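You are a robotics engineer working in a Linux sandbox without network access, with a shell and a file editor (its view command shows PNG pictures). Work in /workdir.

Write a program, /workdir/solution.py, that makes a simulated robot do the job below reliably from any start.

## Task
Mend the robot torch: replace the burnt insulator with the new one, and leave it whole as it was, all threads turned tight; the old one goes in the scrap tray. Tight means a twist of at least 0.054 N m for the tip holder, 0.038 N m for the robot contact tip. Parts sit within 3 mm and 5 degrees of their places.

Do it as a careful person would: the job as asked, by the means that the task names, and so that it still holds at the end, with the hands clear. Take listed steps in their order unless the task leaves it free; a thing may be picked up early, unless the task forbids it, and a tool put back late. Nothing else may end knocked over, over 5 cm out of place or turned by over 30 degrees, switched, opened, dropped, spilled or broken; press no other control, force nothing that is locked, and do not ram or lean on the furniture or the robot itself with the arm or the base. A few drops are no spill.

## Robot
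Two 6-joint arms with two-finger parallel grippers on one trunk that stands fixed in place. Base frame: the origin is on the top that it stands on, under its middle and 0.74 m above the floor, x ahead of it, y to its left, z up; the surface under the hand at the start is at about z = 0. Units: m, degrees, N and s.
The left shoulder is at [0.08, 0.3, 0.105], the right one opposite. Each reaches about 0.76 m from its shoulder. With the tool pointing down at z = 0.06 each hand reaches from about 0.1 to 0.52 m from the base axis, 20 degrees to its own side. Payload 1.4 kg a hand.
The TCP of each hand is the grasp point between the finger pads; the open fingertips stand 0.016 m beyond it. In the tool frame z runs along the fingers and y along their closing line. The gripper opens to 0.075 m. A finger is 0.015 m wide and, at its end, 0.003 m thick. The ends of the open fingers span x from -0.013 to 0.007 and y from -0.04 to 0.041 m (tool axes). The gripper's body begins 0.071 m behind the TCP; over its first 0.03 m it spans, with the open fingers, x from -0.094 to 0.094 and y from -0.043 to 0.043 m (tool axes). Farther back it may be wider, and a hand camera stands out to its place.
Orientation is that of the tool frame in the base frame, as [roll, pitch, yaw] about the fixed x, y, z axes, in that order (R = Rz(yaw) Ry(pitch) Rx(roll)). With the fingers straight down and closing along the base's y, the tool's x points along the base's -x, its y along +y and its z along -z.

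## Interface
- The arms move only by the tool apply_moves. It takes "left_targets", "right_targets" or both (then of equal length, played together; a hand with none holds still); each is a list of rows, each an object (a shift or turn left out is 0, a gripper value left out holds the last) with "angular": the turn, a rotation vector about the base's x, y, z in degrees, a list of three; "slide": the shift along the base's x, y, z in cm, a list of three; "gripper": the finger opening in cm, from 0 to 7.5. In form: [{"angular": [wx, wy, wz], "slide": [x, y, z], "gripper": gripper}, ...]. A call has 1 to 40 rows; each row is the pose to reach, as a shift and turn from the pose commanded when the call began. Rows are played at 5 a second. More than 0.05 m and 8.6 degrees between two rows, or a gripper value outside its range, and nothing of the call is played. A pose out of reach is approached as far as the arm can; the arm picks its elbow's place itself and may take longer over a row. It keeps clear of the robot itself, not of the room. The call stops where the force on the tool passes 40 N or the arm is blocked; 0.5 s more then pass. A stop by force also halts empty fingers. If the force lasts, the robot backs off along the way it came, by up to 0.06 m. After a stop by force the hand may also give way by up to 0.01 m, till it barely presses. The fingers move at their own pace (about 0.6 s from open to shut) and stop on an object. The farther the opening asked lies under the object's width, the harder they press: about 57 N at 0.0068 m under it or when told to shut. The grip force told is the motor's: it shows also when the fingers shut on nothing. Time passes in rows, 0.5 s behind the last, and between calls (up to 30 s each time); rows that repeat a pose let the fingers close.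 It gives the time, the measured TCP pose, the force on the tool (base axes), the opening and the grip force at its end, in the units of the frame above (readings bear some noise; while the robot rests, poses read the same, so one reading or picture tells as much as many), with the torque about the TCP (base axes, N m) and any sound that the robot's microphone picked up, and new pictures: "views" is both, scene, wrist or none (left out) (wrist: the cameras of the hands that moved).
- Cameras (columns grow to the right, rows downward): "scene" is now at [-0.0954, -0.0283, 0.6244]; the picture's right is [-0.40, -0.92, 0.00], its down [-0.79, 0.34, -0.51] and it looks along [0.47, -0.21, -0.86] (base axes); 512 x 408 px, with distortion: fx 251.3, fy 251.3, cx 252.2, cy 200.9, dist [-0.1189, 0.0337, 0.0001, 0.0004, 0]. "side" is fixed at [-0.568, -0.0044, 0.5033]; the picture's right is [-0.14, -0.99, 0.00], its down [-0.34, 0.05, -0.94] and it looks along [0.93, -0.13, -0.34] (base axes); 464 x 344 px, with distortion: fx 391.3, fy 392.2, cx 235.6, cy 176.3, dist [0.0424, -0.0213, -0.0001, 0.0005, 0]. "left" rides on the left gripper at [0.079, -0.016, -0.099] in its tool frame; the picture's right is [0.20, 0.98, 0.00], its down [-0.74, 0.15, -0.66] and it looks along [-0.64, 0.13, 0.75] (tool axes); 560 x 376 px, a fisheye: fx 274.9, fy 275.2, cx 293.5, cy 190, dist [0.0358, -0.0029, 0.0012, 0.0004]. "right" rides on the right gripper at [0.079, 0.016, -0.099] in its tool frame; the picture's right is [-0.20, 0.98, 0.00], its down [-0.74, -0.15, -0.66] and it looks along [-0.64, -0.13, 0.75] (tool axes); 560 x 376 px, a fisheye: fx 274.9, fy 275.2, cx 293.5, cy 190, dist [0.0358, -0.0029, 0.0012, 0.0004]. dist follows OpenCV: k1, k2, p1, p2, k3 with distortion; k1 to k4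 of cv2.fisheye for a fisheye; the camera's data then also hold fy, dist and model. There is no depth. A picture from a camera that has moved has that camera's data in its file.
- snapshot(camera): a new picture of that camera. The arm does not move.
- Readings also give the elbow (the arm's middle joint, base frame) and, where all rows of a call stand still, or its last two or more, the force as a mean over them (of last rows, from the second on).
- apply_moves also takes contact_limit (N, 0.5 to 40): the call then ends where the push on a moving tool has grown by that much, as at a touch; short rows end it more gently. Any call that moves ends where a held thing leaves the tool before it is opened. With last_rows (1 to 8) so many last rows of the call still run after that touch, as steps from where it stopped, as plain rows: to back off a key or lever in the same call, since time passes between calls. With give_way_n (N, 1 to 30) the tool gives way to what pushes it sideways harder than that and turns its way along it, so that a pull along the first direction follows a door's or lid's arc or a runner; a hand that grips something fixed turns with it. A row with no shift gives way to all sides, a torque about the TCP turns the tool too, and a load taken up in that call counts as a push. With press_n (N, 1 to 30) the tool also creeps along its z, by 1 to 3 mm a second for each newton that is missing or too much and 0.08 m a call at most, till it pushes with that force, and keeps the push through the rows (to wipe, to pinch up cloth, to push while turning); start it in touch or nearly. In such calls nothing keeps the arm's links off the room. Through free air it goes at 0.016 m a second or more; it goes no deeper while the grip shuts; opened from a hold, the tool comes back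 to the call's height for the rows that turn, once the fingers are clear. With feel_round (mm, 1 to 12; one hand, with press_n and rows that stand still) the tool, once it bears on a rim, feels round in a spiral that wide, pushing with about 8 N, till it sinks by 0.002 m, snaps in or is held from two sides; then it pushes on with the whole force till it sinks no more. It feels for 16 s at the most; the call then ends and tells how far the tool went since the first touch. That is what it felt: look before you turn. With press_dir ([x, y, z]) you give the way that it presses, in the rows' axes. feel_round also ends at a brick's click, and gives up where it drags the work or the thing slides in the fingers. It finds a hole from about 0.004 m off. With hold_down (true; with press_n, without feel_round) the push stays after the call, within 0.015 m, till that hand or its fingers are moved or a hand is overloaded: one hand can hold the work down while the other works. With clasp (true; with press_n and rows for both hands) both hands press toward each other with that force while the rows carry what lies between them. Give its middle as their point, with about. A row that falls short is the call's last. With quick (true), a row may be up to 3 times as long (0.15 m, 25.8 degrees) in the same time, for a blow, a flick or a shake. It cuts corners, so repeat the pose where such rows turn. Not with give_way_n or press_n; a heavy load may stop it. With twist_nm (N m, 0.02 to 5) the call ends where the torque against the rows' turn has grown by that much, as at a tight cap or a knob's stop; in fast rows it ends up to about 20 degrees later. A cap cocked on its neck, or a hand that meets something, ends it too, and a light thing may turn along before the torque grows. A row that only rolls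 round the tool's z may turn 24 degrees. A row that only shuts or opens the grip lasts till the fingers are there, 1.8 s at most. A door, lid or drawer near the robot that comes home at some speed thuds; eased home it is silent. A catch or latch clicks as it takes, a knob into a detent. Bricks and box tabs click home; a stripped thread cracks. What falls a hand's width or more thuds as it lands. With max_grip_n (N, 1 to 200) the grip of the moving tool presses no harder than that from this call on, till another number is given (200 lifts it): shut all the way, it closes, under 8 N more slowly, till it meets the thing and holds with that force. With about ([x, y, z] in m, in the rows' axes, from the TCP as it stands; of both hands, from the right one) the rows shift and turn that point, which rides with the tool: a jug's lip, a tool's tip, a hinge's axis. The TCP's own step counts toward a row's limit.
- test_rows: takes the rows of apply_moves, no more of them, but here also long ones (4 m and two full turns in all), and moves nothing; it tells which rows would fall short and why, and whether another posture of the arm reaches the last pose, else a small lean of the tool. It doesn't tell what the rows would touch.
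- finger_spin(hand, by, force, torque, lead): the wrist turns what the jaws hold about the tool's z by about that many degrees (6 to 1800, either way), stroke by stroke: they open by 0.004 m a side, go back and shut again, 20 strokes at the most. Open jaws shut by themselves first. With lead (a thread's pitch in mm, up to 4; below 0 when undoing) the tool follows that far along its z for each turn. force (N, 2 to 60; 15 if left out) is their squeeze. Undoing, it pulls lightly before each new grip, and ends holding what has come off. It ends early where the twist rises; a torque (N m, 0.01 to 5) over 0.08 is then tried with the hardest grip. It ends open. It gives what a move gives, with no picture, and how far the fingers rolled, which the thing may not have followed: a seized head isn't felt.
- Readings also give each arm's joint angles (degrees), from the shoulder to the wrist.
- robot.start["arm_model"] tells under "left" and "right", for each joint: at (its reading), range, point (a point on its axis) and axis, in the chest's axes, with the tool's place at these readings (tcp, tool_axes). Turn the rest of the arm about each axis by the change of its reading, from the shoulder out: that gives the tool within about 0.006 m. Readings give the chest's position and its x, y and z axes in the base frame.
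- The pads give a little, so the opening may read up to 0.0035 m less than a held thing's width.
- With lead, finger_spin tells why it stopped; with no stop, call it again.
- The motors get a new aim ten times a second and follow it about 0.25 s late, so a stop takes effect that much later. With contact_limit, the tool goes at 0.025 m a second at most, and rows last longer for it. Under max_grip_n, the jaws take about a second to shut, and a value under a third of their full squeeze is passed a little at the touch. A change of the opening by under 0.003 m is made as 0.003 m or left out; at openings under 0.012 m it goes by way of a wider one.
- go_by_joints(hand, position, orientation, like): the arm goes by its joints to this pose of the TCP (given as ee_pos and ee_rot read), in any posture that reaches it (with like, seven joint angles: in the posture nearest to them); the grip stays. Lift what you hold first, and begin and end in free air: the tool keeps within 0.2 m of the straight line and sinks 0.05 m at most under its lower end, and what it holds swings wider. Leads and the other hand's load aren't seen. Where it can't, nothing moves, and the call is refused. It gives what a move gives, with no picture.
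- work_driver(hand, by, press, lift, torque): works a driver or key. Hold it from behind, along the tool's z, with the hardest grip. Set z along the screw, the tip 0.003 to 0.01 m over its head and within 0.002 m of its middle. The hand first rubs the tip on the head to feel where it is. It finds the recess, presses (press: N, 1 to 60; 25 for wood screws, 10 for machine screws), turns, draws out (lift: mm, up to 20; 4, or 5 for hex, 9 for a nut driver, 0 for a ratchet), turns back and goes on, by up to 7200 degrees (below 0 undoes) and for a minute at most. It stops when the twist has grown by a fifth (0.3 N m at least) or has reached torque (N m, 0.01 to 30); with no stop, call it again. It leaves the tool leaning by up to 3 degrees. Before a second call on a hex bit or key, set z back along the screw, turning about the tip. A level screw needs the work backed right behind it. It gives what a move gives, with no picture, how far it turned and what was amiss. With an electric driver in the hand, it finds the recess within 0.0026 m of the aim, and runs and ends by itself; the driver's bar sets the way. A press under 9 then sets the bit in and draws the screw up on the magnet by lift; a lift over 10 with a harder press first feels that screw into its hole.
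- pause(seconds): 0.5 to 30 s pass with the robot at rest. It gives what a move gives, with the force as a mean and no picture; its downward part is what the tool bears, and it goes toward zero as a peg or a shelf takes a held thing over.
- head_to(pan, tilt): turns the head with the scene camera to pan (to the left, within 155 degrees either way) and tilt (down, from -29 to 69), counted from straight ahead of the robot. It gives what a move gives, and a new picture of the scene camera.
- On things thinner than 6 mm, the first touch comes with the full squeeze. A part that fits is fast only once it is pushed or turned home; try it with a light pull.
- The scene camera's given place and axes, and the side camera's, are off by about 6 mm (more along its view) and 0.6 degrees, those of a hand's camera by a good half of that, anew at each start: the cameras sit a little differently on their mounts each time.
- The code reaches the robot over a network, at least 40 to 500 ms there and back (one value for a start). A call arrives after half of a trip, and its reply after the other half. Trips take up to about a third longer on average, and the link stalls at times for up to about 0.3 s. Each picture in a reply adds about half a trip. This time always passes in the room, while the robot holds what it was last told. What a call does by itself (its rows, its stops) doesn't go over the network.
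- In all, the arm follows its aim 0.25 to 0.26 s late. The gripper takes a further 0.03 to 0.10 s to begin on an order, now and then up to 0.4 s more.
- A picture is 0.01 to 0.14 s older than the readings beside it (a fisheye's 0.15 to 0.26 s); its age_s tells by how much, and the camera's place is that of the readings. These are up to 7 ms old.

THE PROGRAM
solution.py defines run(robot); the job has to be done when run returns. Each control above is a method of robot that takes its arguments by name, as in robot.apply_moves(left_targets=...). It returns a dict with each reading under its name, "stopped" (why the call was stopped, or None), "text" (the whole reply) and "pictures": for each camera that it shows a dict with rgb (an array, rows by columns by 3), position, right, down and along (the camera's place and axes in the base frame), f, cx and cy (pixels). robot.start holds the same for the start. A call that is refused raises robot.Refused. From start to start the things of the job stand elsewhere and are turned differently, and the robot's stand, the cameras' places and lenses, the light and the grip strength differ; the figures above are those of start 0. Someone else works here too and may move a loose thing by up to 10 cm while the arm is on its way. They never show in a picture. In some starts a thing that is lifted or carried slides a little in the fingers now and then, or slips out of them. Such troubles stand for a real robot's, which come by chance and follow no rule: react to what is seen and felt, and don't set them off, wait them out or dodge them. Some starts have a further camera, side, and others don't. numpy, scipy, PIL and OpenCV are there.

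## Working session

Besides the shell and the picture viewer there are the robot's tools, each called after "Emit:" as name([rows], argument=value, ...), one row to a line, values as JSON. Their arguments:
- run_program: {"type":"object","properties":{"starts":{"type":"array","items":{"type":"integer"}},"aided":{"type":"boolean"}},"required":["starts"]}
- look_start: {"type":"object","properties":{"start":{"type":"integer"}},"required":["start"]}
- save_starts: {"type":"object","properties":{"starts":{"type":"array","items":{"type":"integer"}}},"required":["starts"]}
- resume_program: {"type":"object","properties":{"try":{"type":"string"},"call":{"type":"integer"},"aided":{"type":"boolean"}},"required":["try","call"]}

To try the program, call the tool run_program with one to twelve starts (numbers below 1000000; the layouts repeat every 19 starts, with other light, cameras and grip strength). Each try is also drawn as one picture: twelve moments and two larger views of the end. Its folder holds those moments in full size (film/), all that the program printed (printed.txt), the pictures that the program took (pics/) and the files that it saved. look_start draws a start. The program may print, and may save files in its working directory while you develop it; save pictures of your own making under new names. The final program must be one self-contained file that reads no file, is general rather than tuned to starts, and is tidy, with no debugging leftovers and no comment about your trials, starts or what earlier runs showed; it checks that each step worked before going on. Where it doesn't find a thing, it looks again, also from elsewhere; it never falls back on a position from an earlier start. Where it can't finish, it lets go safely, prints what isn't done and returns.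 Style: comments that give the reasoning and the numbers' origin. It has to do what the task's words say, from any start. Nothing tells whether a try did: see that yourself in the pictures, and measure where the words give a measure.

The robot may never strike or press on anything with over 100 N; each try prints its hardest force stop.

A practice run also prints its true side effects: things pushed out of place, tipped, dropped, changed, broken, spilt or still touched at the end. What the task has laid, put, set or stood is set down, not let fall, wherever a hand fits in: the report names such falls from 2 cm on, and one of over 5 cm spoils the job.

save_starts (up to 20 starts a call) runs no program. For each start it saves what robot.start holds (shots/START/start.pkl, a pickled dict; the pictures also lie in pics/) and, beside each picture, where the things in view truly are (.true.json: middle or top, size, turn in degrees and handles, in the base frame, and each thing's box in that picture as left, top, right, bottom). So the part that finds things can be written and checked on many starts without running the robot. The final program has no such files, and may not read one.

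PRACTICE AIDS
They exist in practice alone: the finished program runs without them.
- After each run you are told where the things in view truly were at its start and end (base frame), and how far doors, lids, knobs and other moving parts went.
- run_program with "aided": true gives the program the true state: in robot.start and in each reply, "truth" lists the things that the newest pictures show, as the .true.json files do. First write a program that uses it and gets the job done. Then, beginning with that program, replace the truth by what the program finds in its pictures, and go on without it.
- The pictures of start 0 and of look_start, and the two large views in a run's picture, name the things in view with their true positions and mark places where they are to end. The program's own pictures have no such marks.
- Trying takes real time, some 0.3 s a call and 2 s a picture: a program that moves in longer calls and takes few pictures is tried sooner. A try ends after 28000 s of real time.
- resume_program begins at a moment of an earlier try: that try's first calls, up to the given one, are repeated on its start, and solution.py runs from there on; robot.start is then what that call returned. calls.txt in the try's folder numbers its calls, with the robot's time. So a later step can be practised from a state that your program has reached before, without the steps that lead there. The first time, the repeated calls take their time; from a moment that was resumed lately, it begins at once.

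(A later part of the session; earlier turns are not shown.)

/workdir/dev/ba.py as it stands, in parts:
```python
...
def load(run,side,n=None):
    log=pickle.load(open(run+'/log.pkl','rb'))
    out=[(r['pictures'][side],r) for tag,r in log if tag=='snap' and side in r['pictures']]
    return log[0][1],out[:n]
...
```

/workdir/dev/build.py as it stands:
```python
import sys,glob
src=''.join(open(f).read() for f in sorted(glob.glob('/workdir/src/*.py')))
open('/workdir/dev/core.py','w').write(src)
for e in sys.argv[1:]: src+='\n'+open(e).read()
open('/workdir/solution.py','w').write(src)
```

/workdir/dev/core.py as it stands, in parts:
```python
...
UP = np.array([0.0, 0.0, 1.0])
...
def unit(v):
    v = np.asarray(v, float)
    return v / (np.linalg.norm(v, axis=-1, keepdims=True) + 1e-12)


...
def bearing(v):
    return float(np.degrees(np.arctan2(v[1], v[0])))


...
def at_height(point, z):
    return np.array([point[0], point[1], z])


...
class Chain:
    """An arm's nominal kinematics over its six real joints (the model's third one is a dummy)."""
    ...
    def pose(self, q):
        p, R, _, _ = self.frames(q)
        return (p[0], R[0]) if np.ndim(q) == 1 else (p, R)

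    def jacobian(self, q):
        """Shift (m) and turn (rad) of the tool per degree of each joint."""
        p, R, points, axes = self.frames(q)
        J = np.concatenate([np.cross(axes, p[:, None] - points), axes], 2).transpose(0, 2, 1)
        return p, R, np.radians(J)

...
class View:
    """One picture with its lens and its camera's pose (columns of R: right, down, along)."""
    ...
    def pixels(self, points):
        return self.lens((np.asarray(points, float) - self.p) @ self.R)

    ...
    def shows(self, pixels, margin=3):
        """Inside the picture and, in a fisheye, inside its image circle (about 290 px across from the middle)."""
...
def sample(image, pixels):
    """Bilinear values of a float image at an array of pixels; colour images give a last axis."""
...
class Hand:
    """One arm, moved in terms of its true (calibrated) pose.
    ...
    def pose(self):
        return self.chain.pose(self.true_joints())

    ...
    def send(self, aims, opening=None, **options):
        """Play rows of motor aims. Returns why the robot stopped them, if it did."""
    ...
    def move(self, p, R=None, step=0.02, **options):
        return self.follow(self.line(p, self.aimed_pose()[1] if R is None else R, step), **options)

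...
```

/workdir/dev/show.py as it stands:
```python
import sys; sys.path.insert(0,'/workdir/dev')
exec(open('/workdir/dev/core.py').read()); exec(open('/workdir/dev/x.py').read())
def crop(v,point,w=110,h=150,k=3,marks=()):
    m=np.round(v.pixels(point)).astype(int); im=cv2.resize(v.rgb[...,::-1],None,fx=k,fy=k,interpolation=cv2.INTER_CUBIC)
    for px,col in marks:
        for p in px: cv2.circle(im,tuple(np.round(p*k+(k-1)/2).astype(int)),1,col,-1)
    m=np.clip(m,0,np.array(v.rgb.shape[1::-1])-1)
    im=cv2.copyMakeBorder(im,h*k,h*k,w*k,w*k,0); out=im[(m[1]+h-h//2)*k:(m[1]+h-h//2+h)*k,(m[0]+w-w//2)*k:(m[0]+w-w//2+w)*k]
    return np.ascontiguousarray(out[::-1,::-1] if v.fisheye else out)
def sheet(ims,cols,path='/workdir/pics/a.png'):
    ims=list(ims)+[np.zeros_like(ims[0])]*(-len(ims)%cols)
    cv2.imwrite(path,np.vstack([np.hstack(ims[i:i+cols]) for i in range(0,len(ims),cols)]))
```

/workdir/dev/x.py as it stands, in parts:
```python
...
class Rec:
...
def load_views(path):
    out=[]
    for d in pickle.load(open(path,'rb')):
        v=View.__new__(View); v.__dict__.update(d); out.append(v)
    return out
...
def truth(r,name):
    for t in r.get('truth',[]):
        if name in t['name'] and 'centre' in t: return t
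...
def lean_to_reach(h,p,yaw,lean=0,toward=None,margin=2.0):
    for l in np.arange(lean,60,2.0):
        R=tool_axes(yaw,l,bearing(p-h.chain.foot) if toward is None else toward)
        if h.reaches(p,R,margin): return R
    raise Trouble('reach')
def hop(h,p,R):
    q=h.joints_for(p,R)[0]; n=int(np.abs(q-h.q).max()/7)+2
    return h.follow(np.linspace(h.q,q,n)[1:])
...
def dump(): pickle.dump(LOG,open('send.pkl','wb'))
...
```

Emit:
resume_program(try="runs/014_start0", call=256, aided=true)

```text
start 0: the program ran to its end; ended at 582 s after 59 calls; force stops 0; side effects: rt holder is still touched; picture: runs/015_start0/film.png
truly, at the start (base frame, m): new insulator middle [0.179, -0.199, 0.006], turned -111.0 degrees; robot contact tip middle [0.299, -0.182, 0.123], turned -45.0 degrees; long gas nozzle middle [0.299, -0.182, 0.095], turned -45.0 degrees; scrap top [0.372, -0.351, 0.004], turned -22.0 degrees; scrap tray middle [0.372, -0.351, 0.013], turned -22.0 degrees; magnifying glass middle [0.204, 0.43, 0.009], turned -20.0 degrees; parts block middle [0.179, 0.026, 0.009], turned -72.0 degrees; leaflet middle [0.558, -0.009, 0.133], turned -56.0 degrees
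truly, at the end (base frame, m): new insulator middle [0.299, -0.181, 0.076], turned -88.0 degrees; gas diffuser middle [0.191, -0.134, 0.009], turned -25.0 degrees; tip holder middle [0.299, -0.182, 0.093], turned 134.0 degrees; robot contact tip middle [0.299, -0.182, 0.123], turned 134.0 degrees; long gas nozzle middle [0.261, -0.062, 0.047], turned -21.0 degrees; burnt insulator middle [0.372, -0.349, 0.01], turned -81.0 degrees; scrap top [0.372, -0.351, 0.004], turned -22.0 degrees; magnifying glass middle [0.204, 0.43, 0.009], turned -20.0 degrees; scrap tray middle [0.372, -0.351, 0.013], turned -22.0 degrees; parts block middle [0.179, 0.026, 0.009], turned -72.0 degrees; leaflet middle [0.558, -0.009, 0.133], turned -56.0 degrees
[262] grip 67.2 t=531 p=[  0.01   0.11 101.  ] F=[-0.8  0.6 -0.5] T=[-0.03  0.   -0.04] w=15.7  
263 cmd 64.7 yaw 65.99 lag 1.19 Tz 0.10 w 15.7  
264 cmd 62.7 yaw 64.40 lag 1.53 Tz 0.05 w 15.7  
266 cmd 60.7 yaw 62.19 lag 1.38 Tz 0.08 w 15.7 152.0 
267 cmd 58.7 yaw 60.26 lag 1.35 Tz 0.12 w 15.7  
268 cmd 56.7 yaw 58.40 lag 1.46 Tz 0.13 w 15.7  
270 cmd 54.7 yaw 56.50 lag 1.70 Tz 0.09 w 15.7 147.0 
271 cmd 52.7 yaw 54.74 lag 1.80 Tz 0.11 w 15.7  
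272 cmd 50.7 yaw 52.29 lag 1.38 Tz 0.11 w 15.7  
274 cmd 48.7 yaw 50.60 lag 1.70 Tz 0.10 w 15.7 141.0 
275 cmd 46.7 yaw 48.50 lag 1.53 Tz 0.12 w 15.7  
276 cmd 44.7 yaw 46.50 lag 1.56 Tz 0.12 w 15.7  
278 cmd 42.7 yaw 44.41 lag 1.46 Tz 0.15 w 15.7 135.0 
279 cmd 40.7 yaw 43.11 lag 2.09 Tz 0.24 w 15.7  
280 cmd 38.7 yaw 42.00 lag 2.92 Tz 0.34 w 15.8  
282 cmd 34.7 yaw 39.00 lag 3.86 Tz 0.52 w 16.0 134.0 
283 cmd 30.7 yaw 34.51 lag 3.38 Tz 0.41 w 16.7  
284 cmd 26.7 yaw 30.12 lag 3.00 Tz 0.36 w 17.1  
286 cmd 22.7 yaw 25.91 lag 2.85 Tz 0.33 w 17.5 134.0 
287 cmd 18.7 yaw 21.92 lag 2.87 Tz 0.31 w 17.6  
288 cmd 14.7 yaw 17.73 lag 2.89 Tz 0.25 w 17.8  
290 cmd 10.7 yaw 13.12 lag 2.24 Tz 0.21 w 17.8 134.0 
291 cmd 6.7 yaw 8.63 lag 1.68 Tz 0.15 w 17.6  
292 cmd 2.7 yaw 4.18 lag 1.47 Tz 0.08 w 17.6  
294 cmd -1.3 yaw 0.13 lag 1.39 Tz 0.08 w 17.3 134.0 
295 cmd -5.3 yaw -4.48 lag 0.79 Tz 0.04 w 16.9  
296 cmd -9.3 yaw -8.67 lag 0.56 Tz -0.06 w 16.4  
298 cmd -13.3 yaw -12.18 lag 1.18 Tz 0.04 w 15.8 136.0 
299 cmd -17.3 yaw -15.77 lag 1.60 Tz 0.16 w 15.5  
300 cmd -21.3 yaw -17.91 lag 3.30 Tz 0.36 w 15.7  
302 cmd -25.3 yaw -20.75 lag 4.30 Tz 0.53 w 16.0 134.0 
303 cmd -29.3 yaw -25.28 lag 3.83 Tz 0.54 w 16.6  
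304 cmd -33.3 yaw -29.78 lag 3.54 Tz 0.39 w 16.9  
306 cmd -37.3 yaw -34.19 lag 3.29 Tz 0.38 w 17.5 134.0 
307 cmd -41.3 yaw -38.58 lag 2.66 Tz 0.31 w 17.6  
308 cmd -45.3 yaw -42.77 lag 2.43 Tz 0.23 w 17.8  
310 cmd -49.3 yaw -46.84 lag 2.55 Tz 0.16 w 17.8 134.0 
311 cmd -53.3 yaw -51.60 lag 1.57 Tz 0.15 w 17.8  
312 cmd -57.3 yaw -55.66 lag 1.64 Tz 0.10 w 17.6  
314 cmd -61.3 yaw -59.81 lag 1.45 Tz 0.01 w 17.3 134.0 
315 cmd -65.3 yaw -64.53 lag 0.86 Tz -0.01 w 16.9  
190.4208619594574
```

```bash
cd /workdir; cut -c1-160 runs/015_start0/printed.txt
```

```text
[262] grip 67.2 t=531 p=[  0.01   0.11 101.  ] F=[-0.8  0.6 -0.5] T=[-0.03  0.   -0.04] w=15.7  
263 cmd 64.7 yaw 65.99 lag 1.19 Tz 0.10 w 15.7  
264 cmd 62.7 yaw 64.40 lag 1.53 Tz 0.05 w 15.7  
266 cmd 60.7 yaw 62.19 lag 1.38 Tz 0.08 w 15.7 152.0 
267 cmd 58.7 yaw 60.26 lag 1.35 Tz 0.12 w 15.7  
268 cmd 56.7 yaw 58.40 lag 1.46 Tz 0.13 w 15.7  
270 cmd 54.7 yaw 56.50 lag 1.70 Tz 0.09 w 15.7 147.0 
271 cmd 52.7 yaw 54.74 lag 1.80 Tz 0.11 w 15.7  
272 cmd 50.7 yaw 52.29 lag 1.38 Tz 0.11 w 15.7  
274 cmd 48.7 yaw 50.60 lag 1.70 Tz 0.10 w 15.7 141.0 
275 cmd 46.7 yaw 48.50 lag 1.53 Tz 0.12 w 15.7  
276 cmd 44.7 yaw 46.50 lag 1.56 Tz 0.12 w 15.7  
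278 cmd 42.7 yaw 44.41 lag 1.46 Tz 0.15 w 15.7 135.0 
279 cmd 40.7 yaw 43.11 lag 2.09 Tz 0.24 w 15.7  
280 cmd 38.7 yaw 42.00 lag 2.92 Tz 0.34 w 15.8  
282 cmd 34.7 yaw 39.00 lag 3.86 Tz 0.52 w 16.0 134.0 
283 cmd 30.7 yaw 34.51 lag 3.38 Tz 0.41 w 16.7  
284 cmd 26.7 yaw 30.12 lag 3.00 Tz 0.36 w 17.1  
286 cmd 22.7 yaw 25.91 lag 2.85 Tz 0.33 w 17.5 134.0 
287 cmd 18.7 yaw 21.92 lag 2.87 Tz 0.31 w 17.6  
288 cmd 14.7 yaw 17.73 lag 2.89 Tz 0.25 w 17.8  
290 cmd 10.7 yaw 13.12 lag 2.24 Tz 0.21 w 17.8 134.0 
291 cmd 6.7 yaw 8.63 lag 1.68 Tz 0.15 w 17.6  
292 cmd 2.7 yaw 4.18 lag 1.47 Tz 0.08 w 17.6  
294 cmd -1.3 yaw 0.13 lag 1.39 Tz 0.08 w 17.3 134.0 
295 cmd -5.3 yaw -4.48 lag 0.79 Tz 0.04 w 16.9  
296 cmd -9.3 yaw -8.67 lag 0.56 Tz -0.06 w 16.4  
298 cmd -13.3 yaw -12.18 lag 1.18 Tz 0.04 w 15.8 136.0 
299 cmd -17.3 yaw -15.77 lag 1.60 Tz 0.16 w 15.5  
300 cmd -21.3 yaw -17.91 lag 3.30 Tz 0.36 w 15.7  
302 cmd -25.3 yaw -20.75 lag 4.30 Tz 0.53 w 16.0 134.0 
303 cmd -29.3 yaw -25.28 lag 3.83 Tz 0.54 w 16.6  
304 cmd -33.3 yaw -29.78 lag 3.54 Tz 0.39 w 16.9  
306 cmd -37.3 yaw -34.19 lag 3.29 Tz 0.38 w 17.5 134.0 
307 cmd -41.3 yaw -38.58 lag 2.66 Tz 0.31 w 17.6  
308 cmd -45.3 yaw -42.77 lag 2.43 Tz 0.23 w 17.8  
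310 cmd -49.3 yaw -46.84 lag 2.55 Tz 0.16 w 17.8 134.0 
311 cmd -53.3 yaw -51.60 lag 1.57 Tz 0.15 w 17.8  
312 cmd -57.3 yaw -55.66 lag 1.64 Tz 0.10 w 17.6  
314 cmd -61.3 yaw -59.81 lag 1.45 Tz 0.01 w 17.3 134.0 
315 cmd -65.3 yaw -64.53 lag 0.86 Tz -0.01 w 16.9  
190.4208619594574
```

```bash
cd /workdir
cat > dev/e12.py <<'E'
def run(robot):
    robot=Rec(robot); t0=time.time(); print(t0)
    c=at_height(truth(robot.start,'nozzle')['centre'],0)
    h=Hand(robot,'left' if c[1]>0 else 'right')
    az=bearing(c-h.chain.foot)
    p,R=h.pose(); h.move(at_height(p,0.19),lean_to_reach(h,at_height(p,0.19),bearing(-R[:,0]),15))
    p=c+0.19*UP; hop(h,p,lean_to_reach(h,p,az,20)); q0=h.aim.copy(); one=np.ones(6)
    for k in list(range(1,9))+list(range(7,-9,-1))+list(range(-7,1)): h.send([q0+0.15*k*one])
    for k in range(3): h.send([h.aim])
    for s in (1,-1,1,-1):   # approach, fast / slow
        h.send([q0+s*2.5*one]*2); h.send([q0]); h.send([q0])
    for s in (1,-1):
        h.send([q0+s*2.5*one]*2); h.send([q0+s*k*one for k in (1.5,0.8,0.4,0.2,0.1,0)]); h.send([q0])
    for s in (1,-1,1,-1):   # dither
        h.send([q0+s*2.5*one]*2); h.send([q0+s*(-1)**(k+1)*a*h.FRICTION for k,a in enumerate((3,2.6,2.3,2,1.8,1.6,1.4,1.2))]+[q0])
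    for s in (1,-1,1,-1):
        h.send([q0+s*2.5*one]*2); h.send([q0+s*(-1)**(k+1)*a*h.FRICTION for k,a in enumerate((2,1.7,1.45,1.25,1.1)) for _ in (0,1)]+[q0])
    dump(); pickle.dump(q0,open('q0.pkl','wb')); print(time.time(),time.time()-t0)
E
python3 dev/build.py dev/x.py dev/e12.py
```

```text
(no output)
```

Emit:
run_program(starts=[0,3,10], aided=true)

```text
start 0: the program ran to its end; ended at 80 s after 71 calls; force stops 0; side effects: none; picture: runs/016_start0/film.png
truly, at the start (base frame, m): new insulator middle [0.179, -0.199, 0.006], turned -111.0 degrees; robot contact tip middle [0.299, -0.182, 0.123], turned -45.0 degrees; long gas nozzle middle [0.299, -0.182, 0.095], turned -45.0 degrees; scrap top [0.372, -0.351, 0.004], turned -22.0 degrees; scrap tray middle [0.372, -0.351, 0.013], turned -22.0 degrees; magnifying glass middle [0.204, 0.43, 0.009], turned -20.0 degrees; parts block middle [0.179, 0.026, 0.009], turned -72.0 degrees; leaflet middle [0.558, -0.009, 0.133], turned -56.0 degrees
truly, at the end (base frame, m): new insulator middle [0.179, -0.199, 0.006], turned -111.0 degrees; robot contact tip middle [0.299, -0.182, 0.123], turned -45.0 degrees; long gas nozzle middle [0.299, -0.182, 0.095], turned -45.0 degrees; scrap top [0.372, -0.351, 0.004], turned -22.0 degrees; magnifying glass middle [0.204, 0.43, 0.009], turned -20.0 degrees; scrap tray middle [0.372, -0.351, 0.013], turned -22.0 degrees; parts block middle [0.179, 0.026, 0.009], turned -72.0 degrees; leaflet middle [0.558, -0.009, 0.133], turned -56.0 degrees
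1798352763.9821348
1798352889.605826 125.62369155883789

start 3: the program ran to its end; ended at 93 s after 71 calls; force stops 0; side effects: none; picture: runs/016_start3/film.png
truly, at the start (base frame, m): new insulator middle [0.404, 0.118, 0.006], turned 137.0 degrees; robot contact tip middle [0.384, 0.267, 0.123], turned -135.0 degrees; long gas nozzle middle [0.384, 0.267, 0.095], turned -135.0 degrees; scrap top [0.286, -0.013, 0.004], turned -157.0 degrees; scrap tray middle [0.286, -0.013, 0.013], turned -157.0 degrees; parts block middle [0.503, 0.417, 0.009], turned -152.0 degrees; leaflet middle [0.637, 0.081, 0.133], turned -140.0 degrees
truly, at the end (base frame, m): new insulator middle [0.404, 0.118, 0.006], turned 137.0 degrees; robot contact tip middle [0.384, 0.267, 0.123], turned -135.0 degrees; long gas nozzle middle [0.384, 0.267, 0.095], turned -135.0 degrees; scrap top [0.286, -0.013, 0.004], turned -157.0 degrees; scrap tray middle [0.286, -0.013, 0.013], turned -157.0 degrees; parts block middle [0.503, 0.417, 0.009], turned -152.0 degrees; leaflet middle [0.637, 0.081, 0.133], turned -140.0 degrees
1798352763.968156
1798352909.567467 145.5993115901947

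start 10: the program ran to its end; ended at 97 s after 71 calls; force stops 0; side effects: none; picture: runs/016_start10/film.png
truly, at the start (base frame, m): new insulator middle [0.267, -0.253, 0.006], turned -152.0 degrees; robot contact tip middle [0.334, -0.217, 0.123], turned -45.0 degrees; long gas nozzle middle [0.334, -0.217, 0.095], turned -45.0 degrees; scrap top [0.54, -0.396, 0.004], turned -30.0 degrees; magnifying glass middle [0.239, 0.395, 0.009], turned -20.0 degrees; scrap tray middle [0.54, -0.396, 0.013], turned -30.0 degrees; leaflet middle [0.621, -0.15, 0.133], turned -33.0 degrees; parts block middle [0.143, -0.082, 0.009], turned -32.0 degrees
truly, at the end (base frame, m): new insulator middle [0.267, -0.253, 0.006], turned -152.0 degrees; robot contact tip middle [0.334, -0.217, 0.123], turned -45.0 degrees; long gas nozzle middle [0.334, -0.217, 0.095], turned -45.0 degrees; scrap top [0.54, -0.396, 0.004], turned -30.0 degrees; magnifying glass middle [0.239, 0.395, 0.009], turned -20.0 degrees; parts block middle [0.143, -0.082, 0.009], turned -32.0 degrees; leaflet middle [0.621, -0.15, 0.133], turned -33.0 degrees; scrap tray middle [0.54, -0.396, 0.013], turned -30.0 degrees
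1798352764.0004027
1798352912.341215 148.34081268310547
```

```bash
cd /workdir; python3 - <<'E'
import pickle,numpy as np,glob,sys
sys.path.insert(0,'dev')
np.set_printoptions(precision=2,suppress=True,linewidth=190,floatmode='fixed',sign=' ')
D=sorted(glob.glob('runs/016_*'))
Ls=[(pickle.load(open(d+'/send.pkl','rb')),pickle.load(open(d+'/q0.pkl','rb'))) for d in D]
print(D)
for i in range(2,len(Ls[0][0])):
    e=Ls[0][0][i]; a=(e['aims'][-1]-Ls[0][1])[0]
    if abs(a)>2: continue
    print('%5.2f %2d'%(a,len(e['aims'])),*[L[i]['q']-q0 for L,q0 in Ls])
E
```

```text
['runs/016_start0', 'runs/016_start10', 'runs/016_start3']
 0.15  1 [-0.06  0.43 -0.06  0.03 -0.30 -0.03] [-0.17  0.10 -0.01  0.01 -0.20 -0.30] [ 0.08  0.04 -0.45  0.37  0.09 -0.10]
 0.30  1 [-0.06  0.50 -0.05  0.12 -0.31 -0.08] [-0.06  0.10 -0.03  0.06 -0.21 -0.30] [-0.01  0.01 -0.01  0.30 -0.03  0.10]
 0.45  1 [ 0.29  0.47  0.06  0.25  0.24  0.37] [ 0.12  0.18 -0.01  0.53  0.08  0.08] [ 0.16  0.06 -0.02  0.35  0.14  0.18]
 0.60  1 [ 0.34  0.55  0.03  0.42  0.21  0.36] [ 0.28  0.20  0.29  0.51  0.02  0.21] [ 0.34  0.07  0.39  0.49  0.20  0.22]
 0.75  1 [ 0.33  0.51  0.39  0.45  0.21  0.35] [ 0.48  0.33  0.37  0.63  0.40  0.40] [ 0.44  0.14  0.40  0.58  0.33  0.66]
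 0.90  1 [ 0.53  0.52  0.55  0.54  0.29  0.50] [ 0.83  0.51  0.61  0.65  0.68  0.47] [ 0.49  0.30  0.56  0.57  0.31  0.69]
 1.05  1 [ 0.64  0.55  0.66  0.67  0.50  0.60] [ 0.87  0.53  0.91  0.68  0.87  0.79] [ 0.76  0.56  0.79  0.80  0.77  0.72]
 1.20  1 [ 0.94  0.55  1.04  0.72  0.87  0.70] [ 1.02  0.58  1.28  0.78  0.93  0.76] [ 0.94  0.56  1.10  0.77  0.81  0.81]
 1.05  1 [ 0.70  0.69  1.04  0.77  0.73  0.67] [ 0.84  0.79  1.23  0.92  0.78  0.82] [ 0.93  0.63  1.17  0.83  0.81  0.81]
 0.90  1 [ 0.76  0.78  1.04  0.89  0.79  0.61] [ 0.86  0.79  1.21  0.92  0.81  0.79] [ 0.88  0.73  1.06  0.98  0.72  0.78]
 0.75  1 [ 0.73  0.79  1.02  0.92  0.80  0.59] [ 0.81  0.80  1.18  0.91  0.78  0.81] [ 0.73  0.74  1.06  0.98  0.71  0.81]
 0.60  1 [ 0.74  0.79  0.98  0.88  0.80  0.60] [ 0.76  0.78  0.97  0.84  0.82  0.79] [ 0.68  0.72  1.00  0.90  0.78  0.78]
 0.45  1 [ 0.61  0.78  0.95  0.84  0.71  0.58] [ 0.56  0.80  0.78  0.81  0.62  0.78] [ 0.60  0.76  0.55  0.96  0.61  0.74]
 0.30  1 [ 0.44  0.69  0.81  0.63  0.70  0.60] [ 0.52  0.80  0.61  0.81  0.63  0.76] [ 0.57  0.74  0.50  0.68  0.62  0.72]
 0.15  1 [ 0.50  0.72  0.45  0.65  0.72  0.63] [ 0.23  0.50  0.65  0.51  0.35  0.28] [ 0.39  0.64  0.51  0.62  0.40  0.30]
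 0.00  1 [ 0.19  0.40  0.43  0.42  0.32  0.28] [ 0.15  0.22  0.57  0.29  0.33  0.19] [ 0.25  0.64  0.28  0.58  0.48  0.28]
-0.15  1 [ 0.16  0.38  0.38  0.38  0.26  0.22] [-0.05  0.23  0.29  0.28  0.18  0.19] [ 0.21  0.43  0.29  0.19  0.50  0.31]
-0.30  1 [ 0.11  0.30  0.14  0.16  0.25  0.24] [-0.04  0.03  0.28  0.03  0.18 -0.09] [-0.21  0.37  0.22  0.20 -0.20 -0.29]
-0.45  1 [-0.12 -0.01  0.20 -0.13 -0.11 -0.01] [-0.23  0.05 -0.07  0.01  0.10 -0.09] [-0.31  0.06  0.10 -0.04 -0.20 -0.29]
-0.60  1 [-0.36 -0.11  0.03 -0.28 -0.30 -0.33] [-0.41 -0.22 -0.18 -0.23 -0.14 -0.41] [-0.37 -0.20  0.03 -0.44 -0.19 -0.32]
-0.75  1 [-0.56 -0.19 -0.13 -0.35 -0.32 -0.37] [-0.57 -0.23 -0.35 -0.21 -0.29 -0.49] [-0.45 -0.17 -0.24 -0.41 -0.40 -0.60]
-0.90  1 [-0.61 -0.20 -0.42 -0.43 -0.45 -0.64] [-0.67 -0.40 -0.42 -0.39 -0.47 -0.59] [-0.60 -0.30 -0.73 -0.58 -0.32 -0.57]
-1.05  1 [-0.75 -0.37 -0.53 -0.62 -0.47 -0.61] [-0.86 -0.48 -0.73 -0.61 -0.73 -0.87] [-0.62 -0.38 -0.79 -0.51 -0.37 -0.58]
-1.20  1 [-1.20 -0.76 -0.53 -0.82 -1.00 -1.06] [-0.93 -0.72 -0.76 -0.87 -0.70 -0.90] [-0.80 -0.40 -0.97 -0.54 -0.58 -1.10]
-1.05  1 [-1.18 -0.79 -0.56 -0.84 -0.99 -1.01] [-0.88 -0.76 -0.81 -0.98 -0.68 -0.88] [-0.81 -0.51 -0.93 -0.58 -0.57 -1.10]
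-0.90  1 [-0.95 -0.78 -0.54 -0.84 -0.90 -0.99] [-0.87 -0.84 -0.74 -1.06 -0.68 -0.87] [-0.82 -0.52 -0.92 -0.56 -0.61 -1.06]
-0.75  1 [-0.96 -0.75 -0.56 -0.78 -0.90 -0.99] [-0.77 -0.80 -0.83 -0.84 -0.68 -0.88] [-0.74 -0.55 -0.87 -0.68 -0.60 -1.02]
-0.60  1 [-0.76 -0.73 -0.58 -0.75 -0.70 -0.99] [-0.66 -0.83 -0.74 -0.86 -0.62 -0.82] [-0.69 -0.55 -0.83 -0.63 -0.61 -1.05]
-0.45  1 [-0.79 -0.74 -0.55 -0.75 -0.78 -0.67] [-0.68 -0.70 -0.69 -0.59 -0.62 -0.88] [-0.61 -0.53 -0.81 -0.65 -0.58 -0.86]
-0.30  1 [-0.61 -0.70 -0.54 -0.64 -0.67 -0.68] [-0.62 -0.61 -0.69 -0.58 -0.51 -0.52] [-0.56 -0.50 -0.62 -0.59 -0.56 -0.60]
-0.15  1 [-0.48 -0.66 -0.54 -0.57 -0.47 -0.43] [-0.29 -0.53 -0.55 -0.51 -0.39 -0.50] [-0.33 -0.56 -0.12 -0.58 -0.36 -0.59]
 0.00  1 [-0.28 -0.40 -0.48 -0.33 -0.47 -0.38] [-0.16 -0.28 -0.39 -0.16 -0.37 -0.10] [-0.12 -0.48 -0.10 -0.50 -0.11 -0.10]
 0.00  1 [-0.28 -0.39 -0.47 -0.34 -0.47 -0.38] [-0.16 -0.28 -0.38 -0.16 -0.37 -0.10] [-0.11 -0.47 -0.10 -0.51 -0.12 -0.09]
 0.00  1 [-0.26 -0.40 -0.46 -0.33 -0.48 -0.42] [-0.15 -0.26 -0.40 -0.14 -0.38 -0.09] [-0.11 -0.50 -0.06 -0.54 -0.12 -0.09]
 0.00  1 [-0.26 -0.40 -0.45 -0.34 -0.48 -0.42] [-0.15 -0.25 -0.38 -0.15 -0.38 -0.09] [-0.09 -0.50 -0.04 -0.54 -0.13 -0.13]
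 0.00  1 [ 0.06  0.99 -0.18  0.87  0.21  0.08] [ 0.33  0.50  0.48  0.71  0.22  0.38] [ 0.47  0.54  1.14  0.27  0.60  0.58]
 0.00  1 [ 0.03  0.99 -0.19  0.88  0.22  0.11] [ 0.36  0.44  0.50  0.62  0.31  0.39] [ 0.50  0.53  1.05  0.28  0.70  0.64]
 0.00  1 [-0.18 -0.47 -0.95 -0.06 -0.33 -0.48] [-0.39 -0.60 -0.72 -0.09 -0.50 -0.32] [-0.53 -1.17  0.45 -1.27 -0.43 -0.77]
 0.00  1 [-0.21 -0.46 -0.86 -0.12 -0.38 -0.49] [-0.38 -0.63 -0.41 -0.06 -0.50 -0.31] [-0.57 -1.13  0.70 -1.25 -0.49 -0.80]
 0.00  1 [ 0.15  0.66  0.31  0.81  0.12  0.41] [ 0.37  0.51  0.57  0.60  0.47  0.50] [ 0.31  1.06  0.40  0.80  0.51  0.41]
 0.00  1 [ 0.13  0.65  0.23  0.81  0.12  0.40] [ 0.36  0.42  0.55  0.59  0.49  0.35] [ 0.32  1.04  0.39  0.78  0.57  0.46]
 0.00  1 [-0.30 -0.68 -0.48 -0.61 -0.37 -0.39] [-0.33 -0.28 -0.83 -0.41 -0.31 -0.52] [-0.45 -0.67 -0.71 -0.42 -0.52 -0.49]
 0.00  1 [-0.28 -0.61 -0.50 -0.57 -0.39 -0.48] [-0.18 -0.23 -0.83 -0.36 -0.33 -0.45] [-0.47 -0.65 -0.48 -0.39 -0.58 -0.51]
 0.00  6 [ 0.09  0.35  0.71  0.27  0.30  0.38] [ 0.16  0.72  0.41  0.49  0.29  0.30] [ 0.32  0.61  0.51  0.37  0.60  0.45]
 0.00  1 [ 0.08  0.36  0.70  0.26  0.29  0.33] [ 0.16  0.71  0.40  0.50  0.29  0.30] [ 0.29  0.60  0.41  0.37  0.59  0.49]
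 0.00  6 [-0.32 -0.40 -0.17 -0.09 -0.21 -0.25] [-0.34 -0.27 -0.56 -0.27 -0.68 -0.38] [-0.32 -0.56 -0.20 -0.62 -0.58 -0.44]
 0.00  1 [-0.23 -0.37 -0.17 -0.07 -0.21 -0.25] [-0.33 -0.29 -0.52 -0.30 -0.69 -0.37] [-0.31 -0.53 -0.21 -0.60 -0.58 -0.43]
 0.00  9 [ 0.06  0.26 -0.17  0.31  0.10  0.03] [ 0.16  0.11 -0.03  0.10  0.03  0.20] [ 0.22 -0.03  0.21 -0.10  0.20  0.31]
 0.00  9 [ 0.12  0.05  0.15 -0.19 -0.07  0.10] [ 0.04  0.00  0.19 -0.10 -0.07 -0.10] [-0.17 -0.15  0.57 -0.14 -0.01 -0.03]
 0.00  9 [-0.35  0.14 -0.07  0.32 -0.22 -0.13] [-0.07  0.18 -0.05  0.13  0.00 -0.01] [-0.06 -0.57  1.08 -0.26 -0.00 -0.07]
 0.00  9 [-0.06 -0.06  0.24 -0.07 -0.17 -0.08] [ 0.08  0.12  0.08  0.09  0.06  0.06] [-0.02 -0.22  0.39 -0.26 -0.01 -0.10]
 0.00 11 [-0.06  0.10 -0.29  0.11 -0.08 -0.18] [-0.11 -0.07  0.24 -0.07 -0.40 -0.22] [-0.11 -0.05  0.29 -0.23  0.13 -0.14]
 0.00 11 [-0.00  0.05  0.36 -0.13  0.12  0.04] [-0.27  0.01  0.29 -0.01 -0.10 -0.01] [ 0.19  0.10 -0.09  0.27  0.10  0.00]
 0.00 11 [-0.13 -0.06  0.07 -0.13 -0.19 -0.21] [ 0.15  0.19 -0.13  0.11  0.17  0.10] [-0.09  0.18 -0.02  0.04 -0.01 -0.03]
 0.00 11 [ 0.09  0.30 -0.10  0.16  0.11  0.18] [-0.19  0.30 -0.23  0.31  0.09  0.17] [ 0.01  0.21  0.20 -0.04 -0.00  0.02]
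```

```bash
cd /workdir
cat > dev/t14.py <<'E'
exec(open('/workdir/dev/show.py').read())
import json
ims=[]
for s in range(39):
    st=pickle.load(open(f'shots/{s}/start.pkl','rb')); v=View(st['pictures']['scene'])
    g=np.array([(x,y,0) for x in np.arange(0.1,0.42,0.01) for y in np.arange(-0.25,0.25,0.01)]); px=v.pixels(g); px=px[v.shows(px)]
    col=sample(v.rgb.astype(np.float32),px); t=np.median(col,0)
    if s%2==0: print(s,t,end='; ')
    if s<20: ims.append(cv2.resize(np.clip(v.rgb/t*110,0,255).astype(np.uint8)[...,::-1],None,fx=0.72,fy=0.72,interpolation=cv2.INTER_AREA))
sheet(ims,5)
E
python3 dev/t14.py; ls shots/0 shots/0/pics; head -c 700 shots/0/pics/*scene*true.json
```

```text
0 [122.61 123.4  122.84]; 2 [109.14 110.12 106.47]; 4 [119.34 123.33 123.34]; 6 [117.5  117.05 113.45]; 8 [114.41 113.29 109.06]; 10 [115.67 122.31 123.1 ]; 12 [114.32 113.46 109.5 ]; 14 [126.92 124.83 120.68]; 16 [101.95 101.32  97.79]; 18 [109.65 107.11 102.25]; 20 [114.59 114.04 108.43]; 22 [117.22 117.19 111.52]; 24 [111.74 110.2  104.24]; 26 [129.   127.88 125.31]; 28 [110.62 112.34 112.03]; 30 [118.65 119.32 120.56]; 32 [101.29 101.61  98.07]; 34 [108.9  109.81 106.39]; 36 [112.79 116.59 117.25]; 38 [101.78 103.36 101.54]; shots/0:
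pics
start.pkl

shots/0/pics:
000_left.json
000_left.png
000_left.true.json
000_right.json
000_right.png
000_right.true.json
000_scene.json
000_scene.png
000_scene.true.json
000_side.json
000_side.png
000_side.true.json
{"time_s": 0.0, "things": [{"name": "new insulator", "centre": [0.179, -0.199, 0.006], "size": [0.02, 0.02, 0.012], "yaw": -111.0, "tilt": 0, "foot_top_z": [0.0, 0.012], "box": [268, 212, 275, 220]}, {"name": "robot contact tip", "centre": [0.299, -0.182, 0.123], "size": [0.012, 0.012, 0.035], "yaw": -45.0, "tilt": 0, "foot_top_z": [0.105, 0.14]}, {"name": "long gas nozzle", "centre": [0.299, -0.182, 0.095], "size": [0.027, 0.027, 0.094], "yaw": -45.0, "tilt": 0, "foot_top_z": [0.048, 0.142], "box": [242, 151, 253, 180]}, {"name": "scrap", "top": [0.372, -0.351, 0.004], "size": [0.124, 0.094], "yaw": -22.0}, {"name": "scrap tray", "centre": [0.372, -0.351, 0.013], "size": [0.13, 0.1, 0.025],
```

View /workdir/pics/a.png

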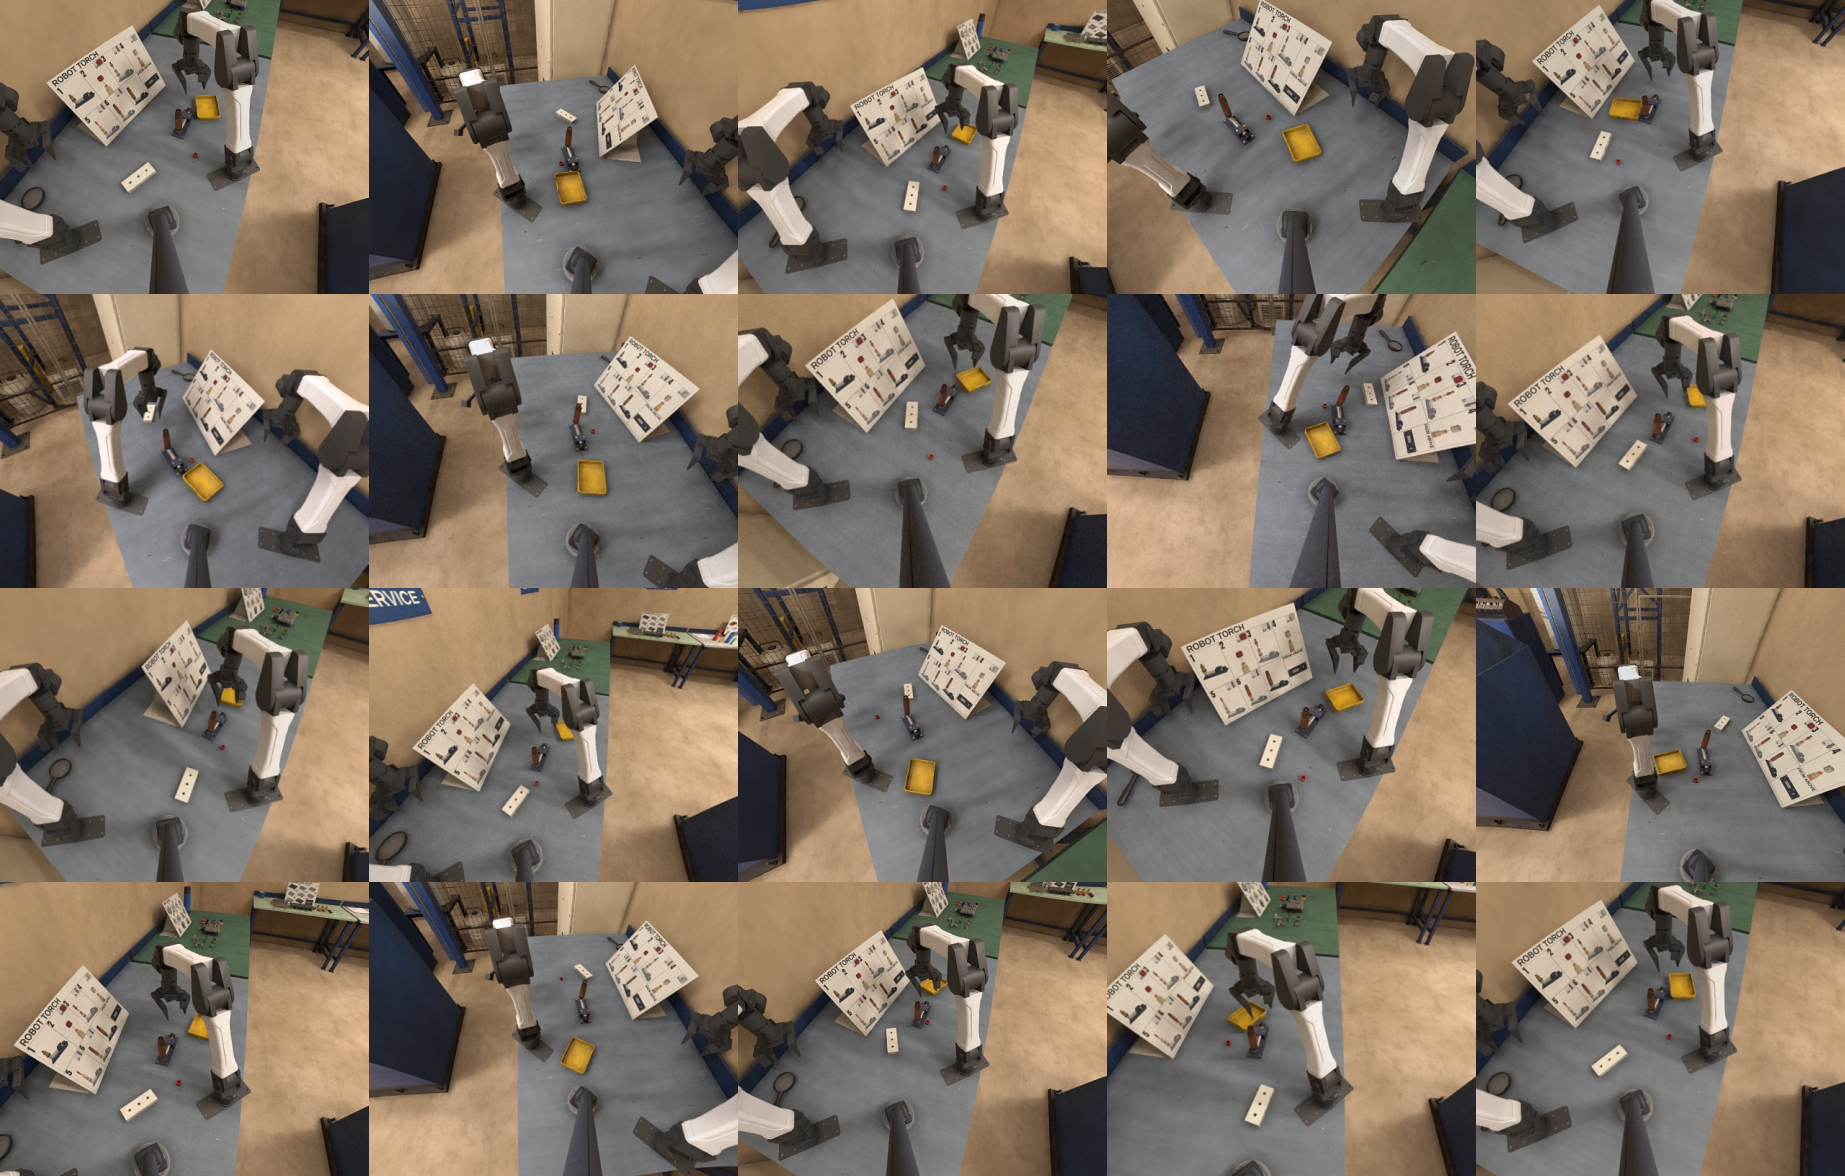

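```bash
cd /workdir; cat > dev/t15.py <<'E'
exec(open('/workdir/dev/show.py').read())
import json
def things(s,cam): return {t['name']:t for t in json.load(open(f'shots/{s}/pics/000_{cam}.true.json'))['things']}
rows={}
for s in range(39):
    st=pickle.load(open(f'shots/{s}/start.pkl','rb'))
    for cam in ('scene','left','right'):
        v=View(st['pictures'][cam]); T=things(s,cam)
        g=np.array([(x,y,0) for x in np.arange(0.1,0.62,0.01) for y in np.arange(-0.45,0.45,0.01)]); px=v.pixels(g); px=px[v.shows(px)&((g-v.p)@v.R[:,2]>0.02)]
        col=sample(v.rgb.astype(np.float32),px)+1; ch=np.log(col[:,[0,2]]/col[:,[1]]); col=col[(np.abs(ch).max(1)<0.12)&(col.mean(1)>60)&(col.mean(1)<170)]
        if len(col)<30: continue
        t=np.median(col,0); rows.setdefault((cam=='scene','table'),[]).append([np.log(t[0]/t[1]),np.log(t[2]/t[1]),t.mean()])
        im=(v.rgb+1.)/t
        for name in ('long gas nozzle','new insulator','scrap tray'):
            if name in T and 'box' in T[name]:
                l,tp,r,b=T[name]['box']; p=im[max(tp,0):b+1,max(l,0):r+1].reshape(-1,3)
                if len(p)<20: continue
                rg,bg=np.log(p[:,0]/p[:,1]),np.log(p[:,2]/p[:,1]); k=np.argsort(-(rg if name!='scrap tray' else -bg))[:max(4,len(p)//5)]
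                rows.setdefault((cam=='scene',name),[]).append([np.median(rg[k]),np.median(bg[k]),np.median(p[k,0])])
for k,r in sorted(rows.items()): r=np.array(r); print(k,len(r),np.percentile(r,[0,10,50,90,100],axis=0).T.round(2).tolist())
c=np.array([0.299,-0.182,0]); v=load_views('runs/010_start0/stack.views')[4]; t=np.median(v.rgb[60:110,380:440].reshape(-1,3),0); print(t)
for n,z,r in [('seat',.058,.01),('burnt',.076,.01),('hex',.088,.009),('diff',.1075,.01),('tip',.125,.006)]:
    p=c+z*UP; p=p+r*unit(at_height(v.p-p,0)); k=sample(cv2.blur(v.rgb.astype(np.float32),(7,5)),v.pixels(p[None]))[0]/t; print(n,np.log(k[0]/k[1]).round(2),np.log(k[2]/k[1]).round(2),k[0].round(2))
E
python3 dev/t15.py
```

```text
(False, 'long gas nozzle') 37 [[0.01, 0.02, 0.37, 0.57, 0.63], [-1.54, -0.55, -0.43, 0.01, 0.01], [0.54, 0.71, 0.83, 1.01, 2.08]]
(False, 'new insulator') 23 [[0.01, 0.02, 0.99, 1.25, 1.36], [-0.38, -0.35, -0.19, -0.01, -0.0], [0.34, 0.5, 0.95, 1.39, 1.88]]
(False, 'scrap tray') 43 [[-0.01, 0.17, 0.31, 0.37, 0.38], [-1.95, -1.74, -1.51, -0.22, -0.01], [0.41, 0.78, 1.37, 1.73, 1.79]]
(False, 'table') 78 [[-0.1, -0.04, -0.01, 0.02, 0.04], [-0.07, -0.04, -0.02, 0.01, 0.05], [67.82, 95.51, 108.01, 121.12, 141.67]]
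(True, 'long gas nozzle') 39 [[0.52, 0.53, 0.56, 0.6, 0.65], [-0.63, -0.58, -0.5, -0.47, -0.44], [0.67, 0.72, 0.76, 0.8, 0.87]]
(True, 'new insulator') 38 [[0.68, 0.82, 1.01, 1.3, 1.61], [-0.4, -0.3, -0.18, -0.1, -0.07], [0.49, 0.6, 0.77, 1.03, 1.11]]
(True, 'scrap tray') 39 [[0.28, 0.29, 0.31, 0.34, 0.36], [-1.68, -1.62, -1.46, -1.2, -1.05], [1.05, 1.34, 1.56, 1.98, 2.07]]
(True, 'table') 39 [[-0.11, -0.05, -0.0, 0.01, 0.04], [-0.07, -0.04, -0.01, 0.01, 0.05], [84.85, 98.99, 109.97, 117.64, 121.52]]
[116. 113. 110.]
seat 0.3 -0.91 0.72
burnt 0.25 -0.14 0.45
hex 0.35 -0.91 0.77
diff 0.09 -0.1 1.63
tip 0.66 -0.68 0.78
```

```bash
cd /workdir; python3 - <<'E'
import json,numpy as np
for s in range(19):
    T={}
    for k in (s,s+19):
      for cam in ('scene','left','right','side'):
        try:
            for t in json.load(open(f'shots/{k}/pics/000_{cam}.true.json'))['things']:
                if 'centre' in t: T.setdefault(t['name'],t)
        except FileNotFoundError: pass
    c=np.array(T['long gas nozzle']['centre'][:2]); f=np.array([0.06,0.3*np.sign(c[1])]); az=np.degrees(np.arctan2(*(c-f)[::-1]))
    def pol(n):
        if n not in T: return '   ?   '
        d=np.array(T[n]['centre'][:2])-f; return '%s(%.2f,%4.0f,d%.2f)'%(n[:3],np.hypot(*d),np.degrees(np.arctan2(d[1],d[0]))-az,np.hypot(*(d+f-c)))
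    print(s,'L' if c[1]>0 else 'R','az%4.0f'%az,*[pol(n) for n in ('long gas nozzle','new insulator','scrap tray','parts block','leaflet')])
E
```

```text
0 R az  26 lon(0.27,   0,d0.00) new(0.16,  14,d0.12) scr(0.32, -36,d0.18) par(0.35,  44,d0.24) lea(0.58,   4,d0.31)
1 L az  -6 lon(0.33,   0,d0.00) new(0.24,  -7,d0.09) scr(0.21, -37,d0.20)    ?    lea(0.62, -11,d0.31)
2 R az  26 lon(0.27,   0,d0.00) new(0.17,  13,d0.11) scr(0.41, -40,d0.27) par(0.28,  35,d0.17) lea(0.54,  -4,d0.27)
3 L az  -6 lon(0.33,   0,d0.00) new(0.39, -22,d0.15) scr(0.39, -48,d0.30) par(0.46,  21,d0.19) lea(0.62, -15,d0.31)
4 R az  26 lon(0.27,   0,d0.00) new(0.32,  44,d0.22) scr(0.37,   3,d0.11) par(0.39,  33,d0.22) lea(0.61,  -3,d0.34)
5 L az -22 lon(0.27,   0,d0.00) new(0.32, -20,d0.11) scr(0.31, -40,d0.21) par(0.46,  30,d0.26) lea(0.58,  -5,d0.30)
6 L az  -6 lon(0.33,   0,d0.00) new(0.37, -12,d0.08) scr(0.26, -50,d0.25) par(0.46,   8,d0.15) lea(0.64, -11,d0.33)
7 R az  26 lon(0.27,   0,d0.00) new(0.21,  50,d0.21) scr(0.36, -37,d0.22) par(0.33,  19,d0.12) lea(0.53,  13,d0.28)
8 L az -22 lon(0.27,   0,d0.00) new(0.23,   7,d0.06) scr(0.18, -40,d0.18) par(0.45,   2,d0.18) lea(0.58, -15,d0.33)
9 R az  26 lon(0.27,   0,d0.00) new(0.18, -33,d0.15) scr(0.41, -46,d0.30) par(0.31,  23,d0.12) lea(0.56,  12,d0.30)
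10 R az  17 lon(0.29,   0,d0.00) new(0.21,  -4,d0.08) scr(0.49, -28,d0.27) par(0.23,  52,d0.23) lea(0.58,  -2,d0.29)
11 R az  26 lon(0.27,   0,d0.00) new(0.23,  17,d0.08) scr(0.39, -46,d0.28) par(0.29,  36,d0.17) lea(0.58,   9,d0.32)
12 L az  -6 lon(0.33,   0,d0.00) new(0.29,  27,d0.15) scr(0.21, -65,d0.30) par(0.49,  10,d0.18) lea(0.64, -11,d0.33)
13 R az  48 lon(0.25,   0,d0.00) new(0.22,  42,d0.17) scr(0.29, -49,d0.23) par(0.33,  23,d0.14) lea(0.53, -10,d0.29)
14 L az  -6 lon(0.33,   0,d0.00) new(0.21, -25,d0.16) scr(0.16,  16,d0.18)    ?    lea(0.63, -25,d0.36)
15 R az  26 lon(0.27,   0,d0.00) new(0.17,  16,d0.11) scr(0.33, -46,d0.24) par(0.29,  40,d0.19) lea(0.57,  11,d0.31)
16 L az  -6 lon(0.33,   0,d0.00) new(0.42,  26,d0.19) scr(0.20, -62,d0.29) par(0.52,  14,d0.22) lea(0.64, -13,d0.33)
17 R az  17 lon(0.29,   0,d0.00) new(0.26,  -8,d0.04) scr(0.49, -29,d0.28) par(0.32,  27,d0.14) lea(0.56,   6,d0.28)
18 R az  17 lon(0.29,   0,d0.00) new(0.40,   4,d0.11) scr(0.44, -15,d0.18) par(0.20,  43,d0.19) lea(0.70,   5,d0.41)
```

```bash
cd /workdir; cat > dev/t16.py <<'E'
exec(open('/workdir/dev/show.py').read())
import glob
for d,s,side in [(['014_start0','015_start0','016_start0'],0,'right'),(['016_start3'],3,'left'),(['016_start10'],10,'right')]:
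    ch=Chain(pickle.load(open(f'shots/{s}/start.pkl','rb')),side); X=[];Y=[]
    for r in d:
        for e in pickle.load(open(f'runs/{r}/send.pkl','rb')):
            if e['stop']: continue
            J=np.degrees(ch.jacobian(e['q'])[2][0]); X.append(e['aims'][-1]-e['q']); Y.append(-J.T@np.r_[e['F'],e['T']])
    X=np.array(X);Y=np.array(Y)
    print(s,len(X),'k Nm/deg',np.array([np.polyfit(X[:,j],Y[:,j],1)[0] for j in range(6)]).round(3).tolist(),'corr',np.array([np.corrcoef(X[:,j],Y[:,j])[0,1] for j in range(6)]))
E
python3 dev/t16.py
```

```text
0 223 k Nm/deg [0.434, 0.285, 0.869, 0.203, -0.032, 0.087] corr [ 0.51  0.34  0.7   0.22 -0.1   0.8 ]
3 71 k Nm/deg [0.371, 0.446, 0.429, 0.268, -0.118, 0.092] corr [ 0.5   0.73  0.39  0.38 -0.46  0.66]
10 71 k Nm/deg [0.365, 0.465, 0.401, 0.061, -0.141, 0.098] corr [ 0.53  0.7   0.4   0.08 -0.57  0.76]
```

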